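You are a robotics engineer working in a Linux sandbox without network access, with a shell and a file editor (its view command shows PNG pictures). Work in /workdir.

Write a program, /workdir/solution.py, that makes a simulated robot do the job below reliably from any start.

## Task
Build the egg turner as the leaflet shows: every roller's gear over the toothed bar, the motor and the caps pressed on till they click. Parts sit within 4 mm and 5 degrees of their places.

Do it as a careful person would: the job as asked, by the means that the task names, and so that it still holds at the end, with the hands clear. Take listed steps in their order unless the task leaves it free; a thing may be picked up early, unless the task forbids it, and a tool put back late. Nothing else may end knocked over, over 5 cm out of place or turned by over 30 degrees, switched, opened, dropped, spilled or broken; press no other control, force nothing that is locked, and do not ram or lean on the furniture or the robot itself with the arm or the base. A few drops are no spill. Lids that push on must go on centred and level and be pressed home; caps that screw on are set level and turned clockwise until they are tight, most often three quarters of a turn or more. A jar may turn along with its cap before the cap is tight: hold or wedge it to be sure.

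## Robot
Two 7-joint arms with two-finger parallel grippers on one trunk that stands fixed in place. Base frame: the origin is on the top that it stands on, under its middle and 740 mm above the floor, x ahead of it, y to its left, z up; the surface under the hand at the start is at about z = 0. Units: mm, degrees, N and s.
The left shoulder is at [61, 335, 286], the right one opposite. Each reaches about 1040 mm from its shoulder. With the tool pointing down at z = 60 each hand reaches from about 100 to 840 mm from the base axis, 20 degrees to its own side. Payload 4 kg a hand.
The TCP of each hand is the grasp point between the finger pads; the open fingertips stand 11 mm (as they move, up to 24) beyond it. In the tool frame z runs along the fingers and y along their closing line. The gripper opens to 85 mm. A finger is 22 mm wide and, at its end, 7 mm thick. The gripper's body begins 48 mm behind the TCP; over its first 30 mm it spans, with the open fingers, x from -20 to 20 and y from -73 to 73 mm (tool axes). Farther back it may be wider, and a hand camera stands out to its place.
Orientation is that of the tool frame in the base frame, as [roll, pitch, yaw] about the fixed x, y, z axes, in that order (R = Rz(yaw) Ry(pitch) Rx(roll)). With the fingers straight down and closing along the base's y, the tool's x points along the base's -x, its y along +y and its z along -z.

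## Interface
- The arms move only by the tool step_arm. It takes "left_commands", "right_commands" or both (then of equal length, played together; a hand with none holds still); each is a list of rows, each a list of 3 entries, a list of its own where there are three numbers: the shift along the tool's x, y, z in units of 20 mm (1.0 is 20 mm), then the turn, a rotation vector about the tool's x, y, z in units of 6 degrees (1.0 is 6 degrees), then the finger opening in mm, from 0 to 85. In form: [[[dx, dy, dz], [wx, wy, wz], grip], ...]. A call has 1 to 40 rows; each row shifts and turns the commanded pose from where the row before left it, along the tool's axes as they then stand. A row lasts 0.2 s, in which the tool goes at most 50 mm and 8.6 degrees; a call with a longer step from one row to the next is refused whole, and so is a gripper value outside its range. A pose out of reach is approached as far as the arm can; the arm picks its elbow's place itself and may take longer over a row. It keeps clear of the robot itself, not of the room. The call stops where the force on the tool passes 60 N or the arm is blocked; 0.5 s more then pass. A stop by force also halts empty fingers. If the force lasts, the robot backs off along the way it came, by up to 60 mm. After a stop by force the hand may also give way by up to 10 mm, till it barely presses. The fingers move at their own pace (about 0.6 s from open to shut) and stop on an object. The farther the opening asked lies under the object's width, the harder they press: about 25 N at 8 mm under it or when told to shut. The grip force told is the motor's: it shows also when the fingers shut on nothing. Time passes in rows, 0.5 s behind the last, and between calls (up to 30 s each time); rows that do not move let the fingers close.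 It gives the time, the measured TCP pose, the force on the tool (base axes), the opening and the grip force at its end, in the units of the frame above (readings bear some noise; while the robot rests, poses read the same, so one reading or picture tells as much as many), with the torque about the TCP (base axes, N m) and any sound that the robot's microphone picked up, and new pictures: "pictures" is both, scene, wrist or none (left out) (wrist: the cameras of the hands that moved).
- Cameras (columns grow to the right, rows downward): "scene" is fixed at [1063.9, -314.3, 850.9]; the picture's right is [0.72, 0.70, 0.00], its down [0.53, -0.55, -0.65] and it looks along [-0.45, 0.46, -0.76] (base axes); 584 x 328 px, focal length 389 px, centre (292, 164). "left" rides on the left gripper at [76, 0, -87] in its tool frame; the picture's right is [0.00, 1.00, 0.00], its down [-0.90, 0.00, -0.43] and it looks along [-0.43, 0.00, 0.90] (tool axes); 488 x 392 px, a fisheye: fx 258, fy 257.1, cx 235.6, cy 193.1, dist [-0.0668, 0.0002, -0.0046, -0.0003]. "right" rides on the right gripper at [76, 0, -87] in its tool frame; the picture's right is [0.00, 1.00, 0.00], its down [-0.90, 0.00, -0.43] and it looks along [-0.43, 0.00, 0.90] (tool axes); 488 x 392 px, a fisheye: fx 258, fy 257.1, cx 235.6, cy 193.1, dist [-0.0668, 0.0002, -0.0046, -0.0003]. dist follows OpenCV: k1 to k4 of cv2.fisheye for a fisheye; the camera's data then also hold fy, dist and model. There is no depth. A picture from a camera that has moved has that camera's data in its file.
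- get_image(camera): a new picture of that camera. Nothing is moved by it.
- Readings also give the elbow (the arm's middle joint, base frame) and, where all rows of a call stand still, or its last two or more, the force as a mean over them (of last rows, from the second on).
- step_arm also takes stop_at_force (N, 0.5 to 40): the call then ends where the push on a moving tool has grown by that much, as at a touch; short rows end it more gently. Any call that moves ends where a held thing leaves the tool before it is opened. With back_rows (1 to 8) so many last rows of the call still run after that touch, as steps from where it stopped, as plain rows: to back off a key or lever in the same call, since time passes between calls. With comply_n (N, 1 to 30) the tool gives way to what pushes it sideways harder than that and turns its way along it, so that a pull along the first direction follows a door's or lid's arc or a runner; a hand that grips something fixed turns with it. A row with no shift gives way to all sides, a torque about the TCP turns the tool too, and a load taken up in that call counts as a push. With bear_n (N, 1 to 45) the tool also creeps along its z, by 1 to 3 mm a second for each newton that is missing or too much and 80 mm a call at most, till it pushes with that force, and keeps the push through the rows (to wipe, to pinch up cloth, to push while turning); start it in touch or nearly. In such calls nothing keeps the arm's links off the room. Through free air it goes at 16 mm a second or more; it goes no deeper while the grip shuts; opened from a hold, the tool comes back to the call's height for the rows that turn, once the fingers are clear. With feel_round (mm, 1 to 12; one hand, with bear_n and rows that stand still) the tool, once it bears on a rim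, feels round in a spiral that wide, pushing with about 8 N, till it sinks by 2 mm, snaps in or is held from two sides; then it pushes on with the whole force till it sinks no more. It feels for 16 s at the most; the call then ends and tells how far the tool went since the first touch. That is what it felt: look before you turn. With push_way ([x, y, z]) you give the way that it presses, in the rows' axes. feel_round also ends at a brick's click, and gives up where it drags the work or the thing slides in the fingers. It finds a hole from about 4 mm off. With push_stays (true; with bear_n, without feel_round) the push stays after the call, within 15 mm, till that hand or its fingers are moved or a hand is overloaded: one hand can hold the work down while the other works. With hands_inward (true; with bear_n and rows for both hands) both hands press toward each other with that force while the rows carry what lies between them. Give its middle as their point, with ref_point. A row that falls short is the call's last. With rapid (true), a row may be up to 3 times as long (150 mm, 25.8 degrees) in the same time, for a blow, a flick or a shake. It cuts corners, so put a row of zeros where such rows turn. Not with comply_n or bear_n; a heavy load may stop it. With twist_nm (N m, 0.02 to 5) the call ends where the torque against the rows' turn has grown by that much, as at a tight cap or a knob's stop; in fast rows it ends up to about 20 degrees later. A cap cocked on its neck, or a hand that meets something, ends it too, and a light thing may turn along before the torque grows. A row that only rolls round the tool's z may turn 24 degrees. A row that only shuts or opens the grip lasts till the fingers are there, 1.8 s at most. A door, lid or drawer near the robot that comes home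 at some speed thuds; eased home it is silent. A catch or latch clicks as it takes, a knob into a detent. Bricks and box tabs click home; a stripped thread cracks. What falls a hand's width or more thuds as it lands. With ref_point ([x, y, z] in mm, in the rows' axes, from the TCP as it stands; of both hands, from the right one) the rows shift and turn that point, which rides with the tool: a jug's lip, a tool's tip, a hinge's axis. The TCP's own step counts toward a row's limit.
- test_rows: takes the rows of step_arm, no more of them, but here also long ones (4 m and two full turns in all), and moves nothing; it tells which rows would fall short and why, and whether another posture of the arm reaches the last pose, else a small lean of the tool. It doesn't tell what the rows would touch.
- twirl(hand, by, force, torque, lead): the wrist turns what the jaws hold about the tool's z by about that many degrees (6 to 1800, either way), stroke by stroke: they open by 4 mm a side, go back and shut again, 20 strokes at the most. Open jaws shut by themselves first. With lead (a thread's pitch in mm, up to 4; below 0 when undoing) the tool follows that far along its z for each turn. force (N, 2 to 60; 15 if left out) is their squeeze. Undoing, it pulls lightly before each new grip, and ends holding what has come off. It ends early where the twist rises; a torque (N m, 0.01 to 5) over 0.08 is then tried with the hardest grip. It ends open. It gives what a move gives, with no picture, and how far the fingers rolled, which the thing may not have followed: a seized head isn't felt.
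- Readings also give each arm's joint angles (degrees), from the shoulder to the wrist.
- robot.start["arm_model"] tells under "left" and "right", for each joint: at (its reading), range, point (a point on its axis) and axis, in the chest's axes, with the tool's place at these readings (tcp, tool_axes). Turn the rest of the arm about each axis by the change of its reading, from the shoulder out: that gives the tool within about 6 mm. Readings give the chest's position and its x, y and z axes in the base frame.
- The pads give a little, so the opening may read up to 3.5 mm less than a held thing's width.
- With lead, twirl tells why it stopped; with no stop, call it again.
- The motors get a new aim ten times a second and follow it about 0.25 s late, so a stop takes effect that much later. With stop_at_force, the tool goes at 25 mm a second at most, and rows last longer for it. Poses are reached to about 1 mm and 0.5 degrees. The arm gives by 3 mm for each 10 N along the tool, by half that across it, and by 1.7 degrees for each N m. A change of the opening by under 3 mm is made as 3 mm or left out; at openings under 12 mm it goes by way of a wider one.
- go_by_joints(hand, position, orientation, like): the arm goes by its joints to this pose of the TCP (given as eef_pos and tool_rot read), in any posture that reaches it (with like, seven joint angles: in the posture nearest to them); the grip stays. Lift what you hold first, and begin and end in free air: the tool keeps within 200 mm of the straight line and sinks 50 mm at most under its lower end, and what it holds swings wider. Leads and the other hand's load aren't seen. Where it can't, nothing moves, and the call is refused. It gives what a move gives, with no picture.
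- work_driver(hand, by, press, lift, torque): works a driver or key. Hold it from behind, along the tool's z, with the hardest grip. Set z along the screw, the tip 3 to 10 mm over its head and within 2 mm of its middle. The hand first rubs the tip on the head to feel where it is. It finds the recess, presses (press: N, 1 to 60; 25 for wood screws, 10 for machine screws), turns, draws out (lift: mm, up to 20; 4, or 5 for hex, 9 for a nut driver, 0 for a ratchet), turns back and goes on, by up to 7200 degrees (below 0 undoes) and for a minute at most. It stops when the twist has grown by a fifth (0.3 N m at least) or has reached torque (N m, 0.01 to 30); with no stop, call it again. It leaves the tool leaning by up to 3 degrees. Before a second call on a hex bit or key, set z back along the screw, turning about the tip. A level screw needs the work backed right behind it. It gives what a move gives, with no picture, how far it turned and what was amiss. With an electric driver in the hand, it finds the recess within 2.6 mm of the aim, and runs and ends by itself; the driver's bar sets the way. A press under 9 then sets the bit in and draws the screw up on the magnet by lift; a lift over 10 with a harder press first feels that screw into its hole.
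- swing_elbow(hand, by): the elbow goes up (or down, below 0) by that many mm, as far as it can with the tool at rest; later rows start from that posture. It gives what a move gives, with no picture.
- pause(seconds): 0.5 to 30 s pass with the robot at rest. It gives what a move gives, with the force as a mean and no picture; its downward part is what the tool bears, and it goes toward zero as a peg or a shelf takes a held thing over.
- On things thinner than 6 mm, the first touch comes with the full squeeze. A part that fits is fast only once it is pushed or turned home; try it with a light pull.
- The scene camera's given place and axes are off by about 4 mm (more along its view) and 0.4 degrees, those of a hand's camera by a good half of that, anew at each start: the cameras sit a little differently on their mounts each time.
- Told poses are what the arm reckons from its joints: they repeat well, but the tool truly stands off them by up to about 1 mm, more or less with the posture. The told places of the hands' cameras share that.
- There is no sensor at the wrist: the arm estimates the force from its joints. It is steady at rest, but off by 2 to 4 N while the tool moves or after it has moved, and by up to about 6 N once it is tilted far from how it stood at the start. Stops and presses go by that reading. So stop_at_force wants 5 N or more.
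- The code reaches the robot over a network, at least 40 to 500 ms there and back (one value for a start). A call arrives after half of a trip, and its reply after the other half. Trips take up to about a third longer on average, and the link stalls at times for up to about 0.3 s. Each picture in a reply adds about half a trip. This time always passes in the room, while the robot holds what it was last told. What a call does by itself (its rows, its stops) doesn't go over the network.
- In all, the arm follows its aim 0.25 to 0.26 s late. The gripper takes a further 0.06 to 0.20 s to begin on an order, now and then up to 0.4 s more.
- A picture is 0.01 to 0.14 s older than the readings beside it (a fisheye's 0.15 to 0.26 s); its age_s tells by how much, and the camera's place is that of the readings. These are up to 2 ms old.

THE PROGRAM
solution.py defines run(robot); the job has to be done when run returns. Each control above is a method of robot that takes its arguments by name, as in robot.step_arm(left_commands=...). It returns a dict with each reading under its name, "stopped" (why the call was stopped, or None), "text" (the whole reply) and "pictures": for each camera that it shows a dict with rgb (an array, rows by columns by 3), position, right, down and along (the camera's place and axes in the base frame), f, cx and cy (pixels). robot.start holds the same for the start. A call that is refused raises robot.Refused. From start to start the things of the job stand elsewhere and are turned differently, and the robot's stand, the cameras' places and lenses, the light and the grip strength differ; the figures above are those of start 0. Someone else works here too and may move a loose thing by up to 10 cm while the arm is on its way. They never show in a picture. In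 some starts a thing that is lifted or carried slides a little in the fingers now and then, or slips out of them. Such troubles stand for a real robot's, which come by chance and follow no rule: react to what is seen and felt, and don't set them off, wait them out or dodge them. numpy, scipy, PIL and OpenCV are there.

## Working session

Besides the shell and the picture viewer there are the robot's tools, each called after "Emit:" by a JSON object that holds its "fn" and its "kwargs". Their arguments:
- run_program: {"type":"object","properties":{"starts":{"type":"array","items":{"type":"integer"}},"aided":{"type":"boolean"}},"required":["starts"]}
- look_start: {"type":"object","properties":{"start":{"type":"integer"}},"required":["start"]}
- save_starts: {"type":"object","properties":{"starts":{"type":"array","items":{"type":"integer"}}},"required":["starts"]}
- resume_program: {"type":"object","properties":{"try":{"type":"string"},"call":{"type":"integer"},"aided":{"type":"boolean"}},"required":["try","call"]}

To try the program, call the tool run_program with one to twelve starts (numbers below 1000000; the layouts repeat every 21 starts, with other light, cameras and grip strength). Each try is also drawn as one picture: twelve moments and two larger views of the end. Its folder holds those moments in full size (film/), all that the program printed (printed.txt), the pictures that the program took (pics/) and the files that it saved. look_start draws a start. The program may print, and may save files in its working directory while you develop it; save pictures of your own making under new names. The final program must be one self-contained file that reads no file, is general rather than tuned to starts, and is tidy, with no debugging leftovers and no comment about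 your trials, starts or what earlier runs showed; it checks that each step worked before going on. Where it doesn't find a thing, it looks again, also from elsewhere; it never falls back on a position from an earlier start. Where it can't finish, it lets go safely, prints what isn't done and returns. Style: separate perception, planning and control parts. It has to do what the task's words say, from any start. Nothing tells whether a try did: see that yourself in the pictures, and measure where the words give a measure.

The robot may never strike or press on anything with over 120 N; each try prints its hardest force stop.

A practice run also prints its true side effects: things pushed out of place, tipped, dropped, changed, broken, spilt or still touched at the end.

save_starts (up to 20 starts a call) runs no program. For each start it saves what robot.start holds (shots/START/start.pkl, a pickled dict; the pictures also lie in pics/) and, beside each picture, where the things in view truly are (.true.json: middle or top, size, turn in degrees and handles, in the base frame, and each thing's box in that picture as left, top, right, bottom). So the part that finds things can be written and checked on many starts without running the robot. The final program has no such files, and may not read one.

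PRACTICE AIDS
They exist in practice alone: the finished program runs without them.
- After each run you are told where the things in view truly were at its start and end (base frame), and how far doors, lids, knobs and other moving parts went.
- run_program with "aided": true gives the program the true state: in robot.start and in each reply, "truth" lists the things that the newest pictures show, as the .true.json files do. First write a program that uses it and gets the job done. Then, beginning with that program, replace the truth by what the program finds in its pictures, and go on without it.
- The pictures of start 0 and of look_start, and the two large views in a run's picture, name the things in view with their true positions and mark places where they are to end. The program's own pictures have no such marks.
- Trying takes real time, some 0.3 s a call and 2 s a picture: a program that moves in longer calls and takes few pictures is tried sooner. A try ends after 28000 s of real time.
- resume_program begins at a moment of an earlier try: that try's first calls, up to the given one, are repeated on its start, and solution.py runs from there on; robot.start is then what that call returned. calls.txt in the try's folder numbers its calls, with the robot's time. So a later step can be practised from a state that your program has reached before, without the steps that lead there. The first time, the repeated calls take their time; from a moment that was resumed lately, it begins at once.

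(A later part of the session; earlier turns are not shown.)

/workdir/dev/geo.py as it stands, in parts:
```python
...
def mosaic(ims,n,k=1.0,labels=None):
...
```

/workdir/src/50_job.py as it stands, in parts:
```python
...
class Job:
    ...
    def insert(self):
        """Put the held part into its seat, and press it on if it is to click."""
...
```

View /workdir/v/a.png

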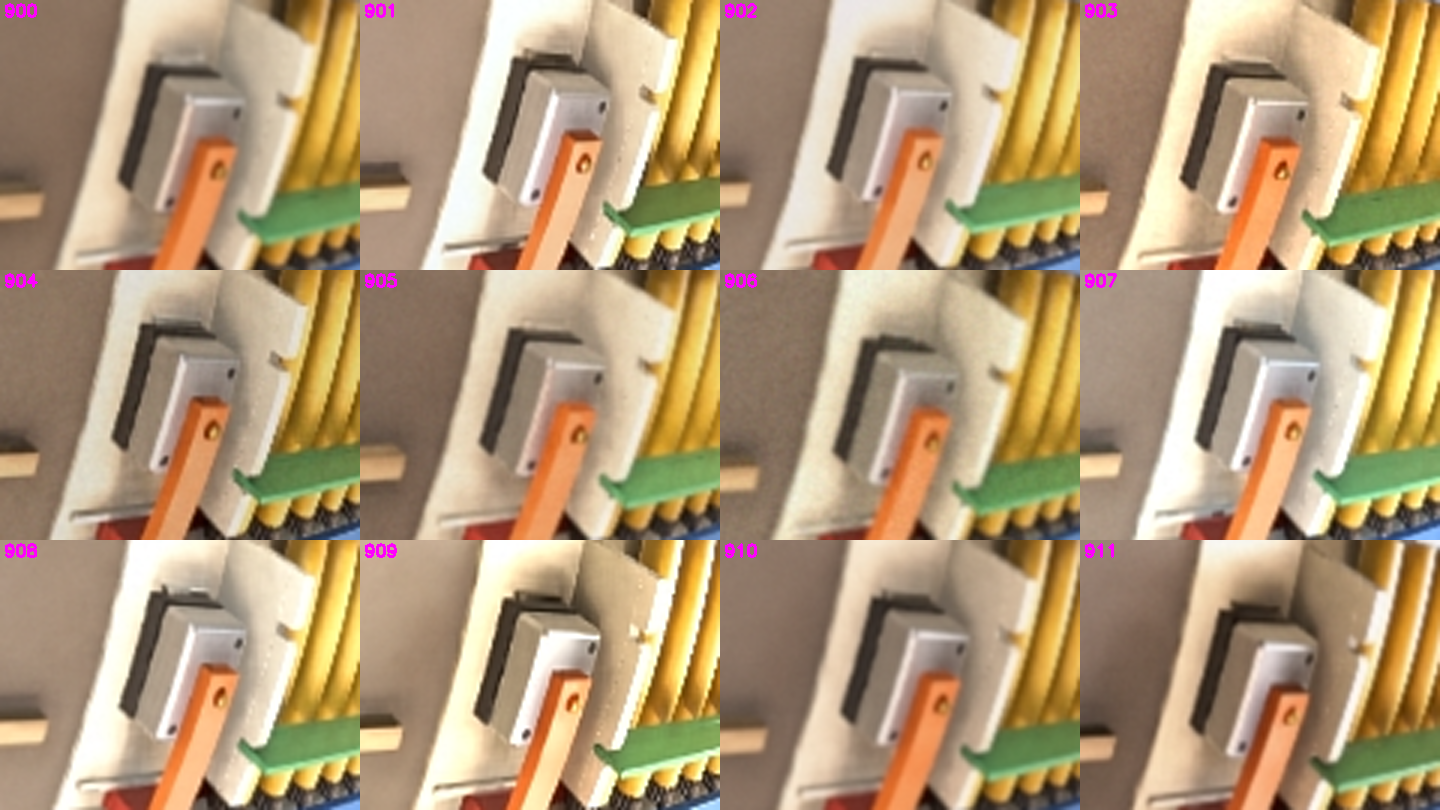

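View /workdir/v/b.png

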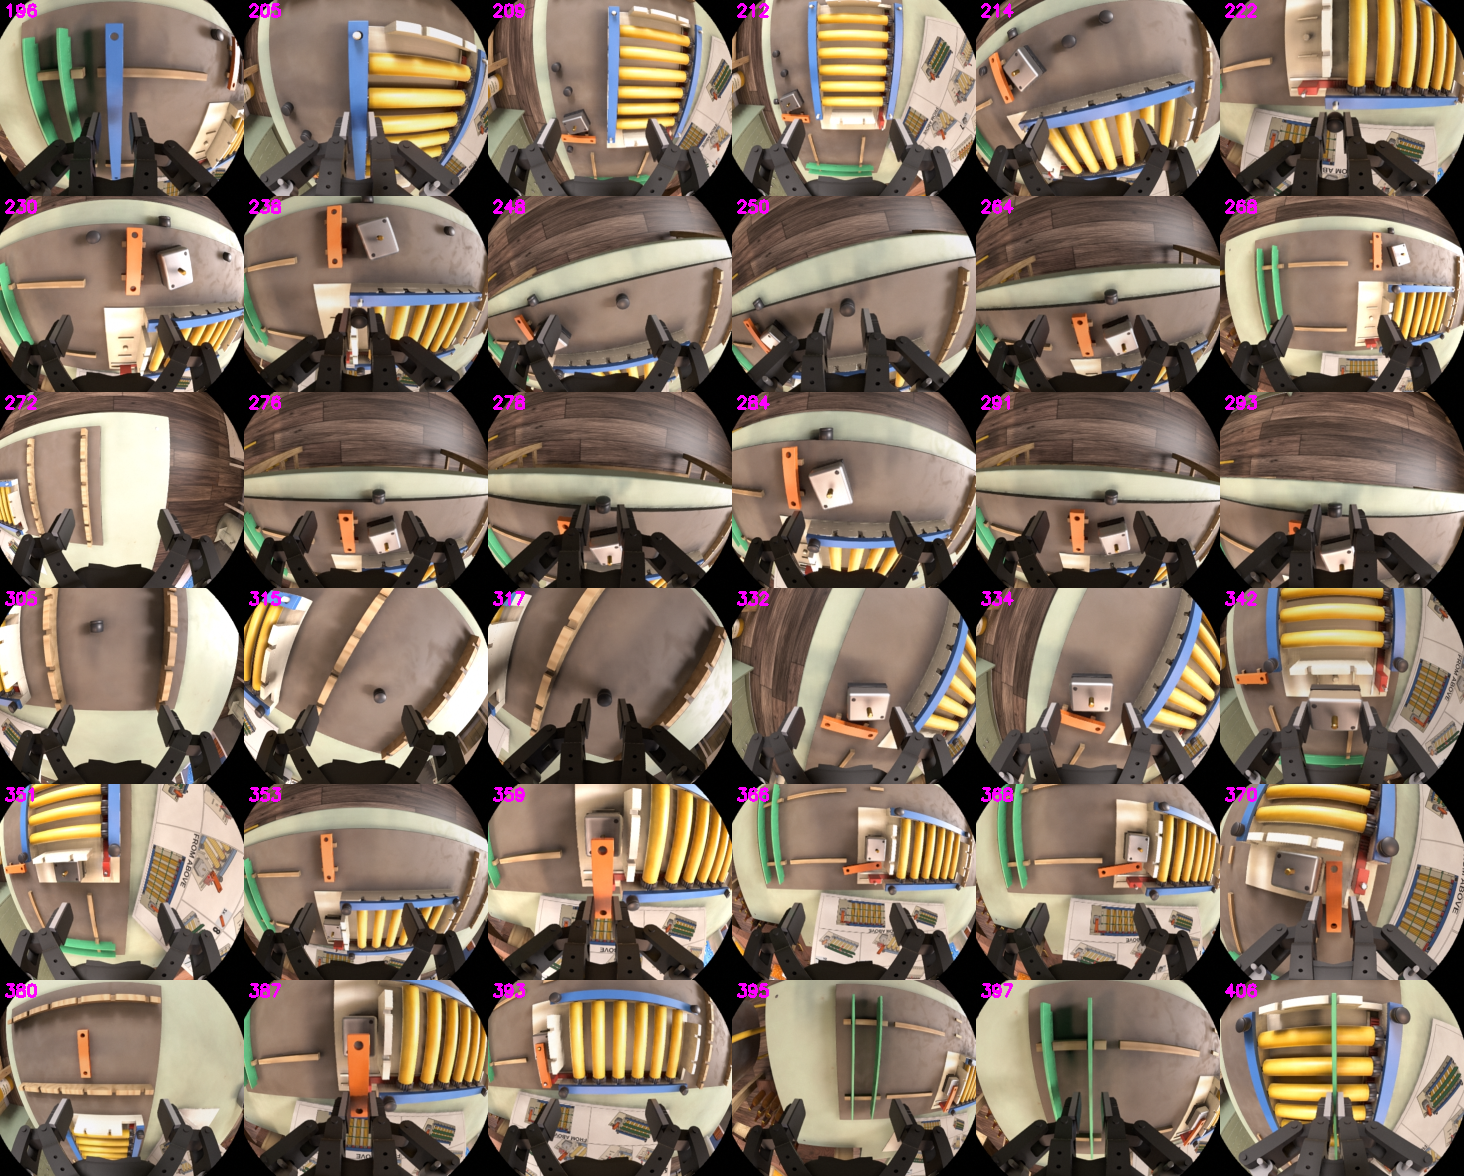

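```bash
cd /workdir; cat > dev/t.py <<'E'
import glob,cv2,json,numpy as np,sys
sys.path.insert(0,'/workdir/dev')
from geo import mosaic,save
fs=sorted(f for f in glob.glob('/workdir/runs/036_start911/pics/*.png') if 'scene' not in f)
sel=fs[12:84:2]
cv2.imwrite('/workdir/v/b.png',mosaic([cv2.resize(cv2.imread(f),None,fx=.5,fy=.5,interpolation=cv2.INTER_AREA) for f in sel],6,labels=[f.split('/')[-1][:3] for f in sel]))
E
python dev/t.py
```

```text
(no output)
```

View /workdir/v/b.png

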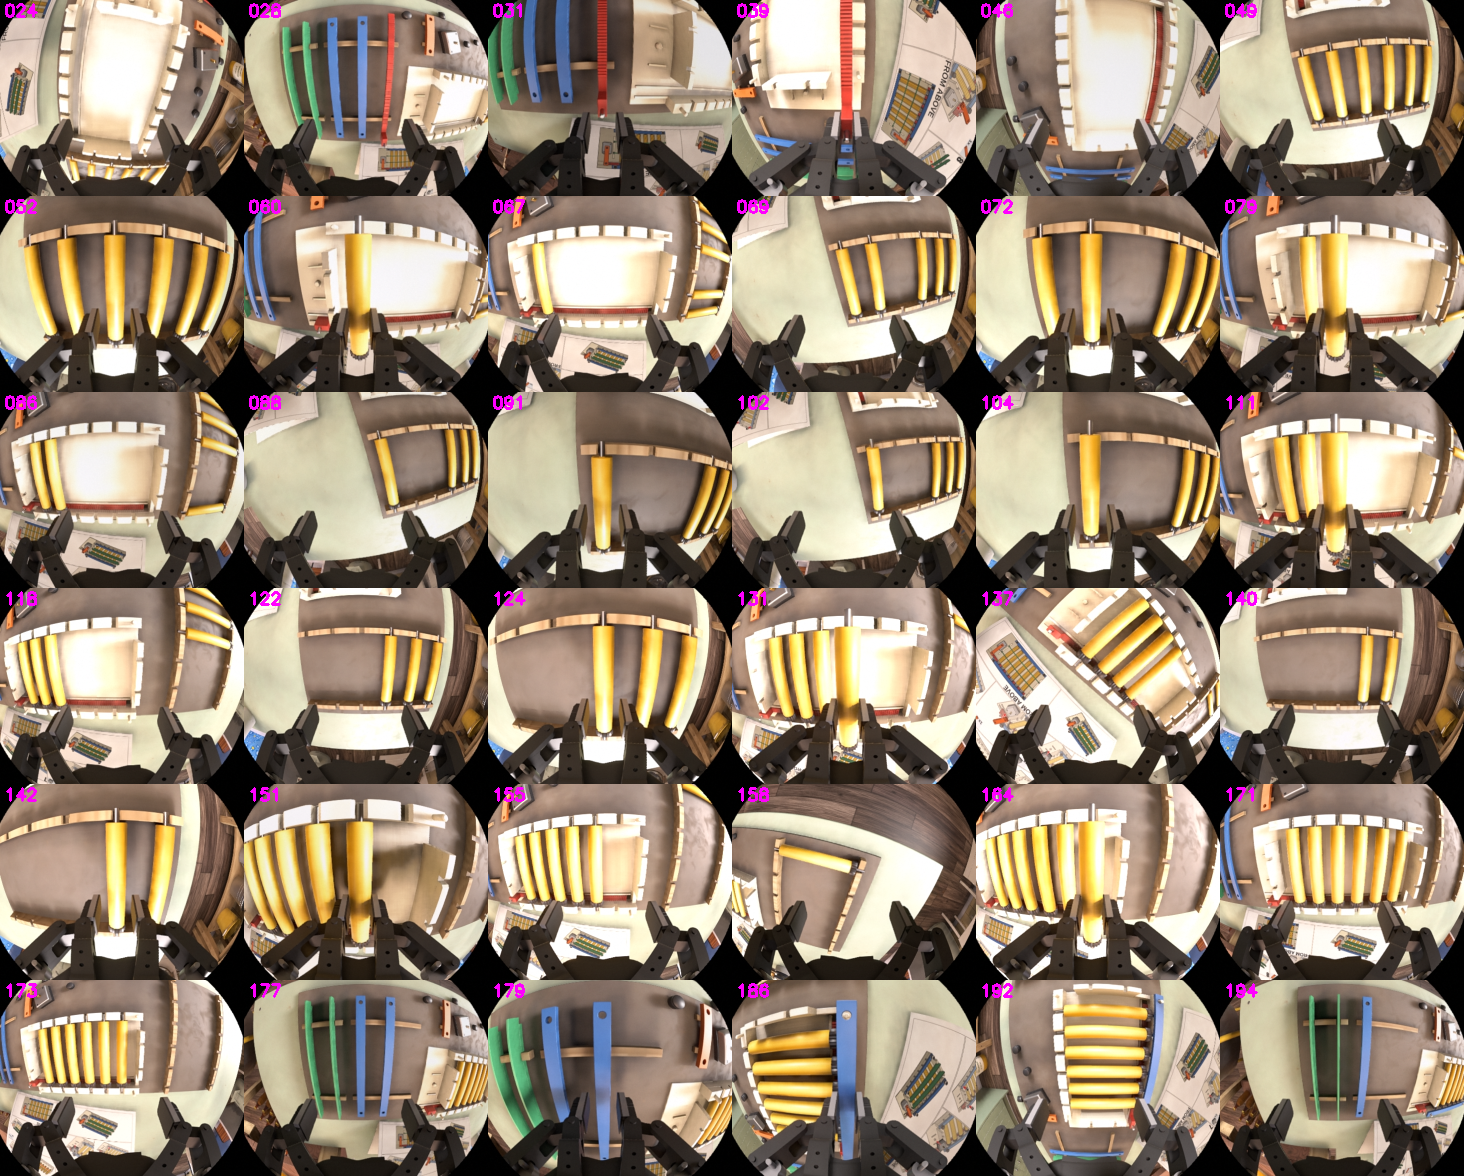

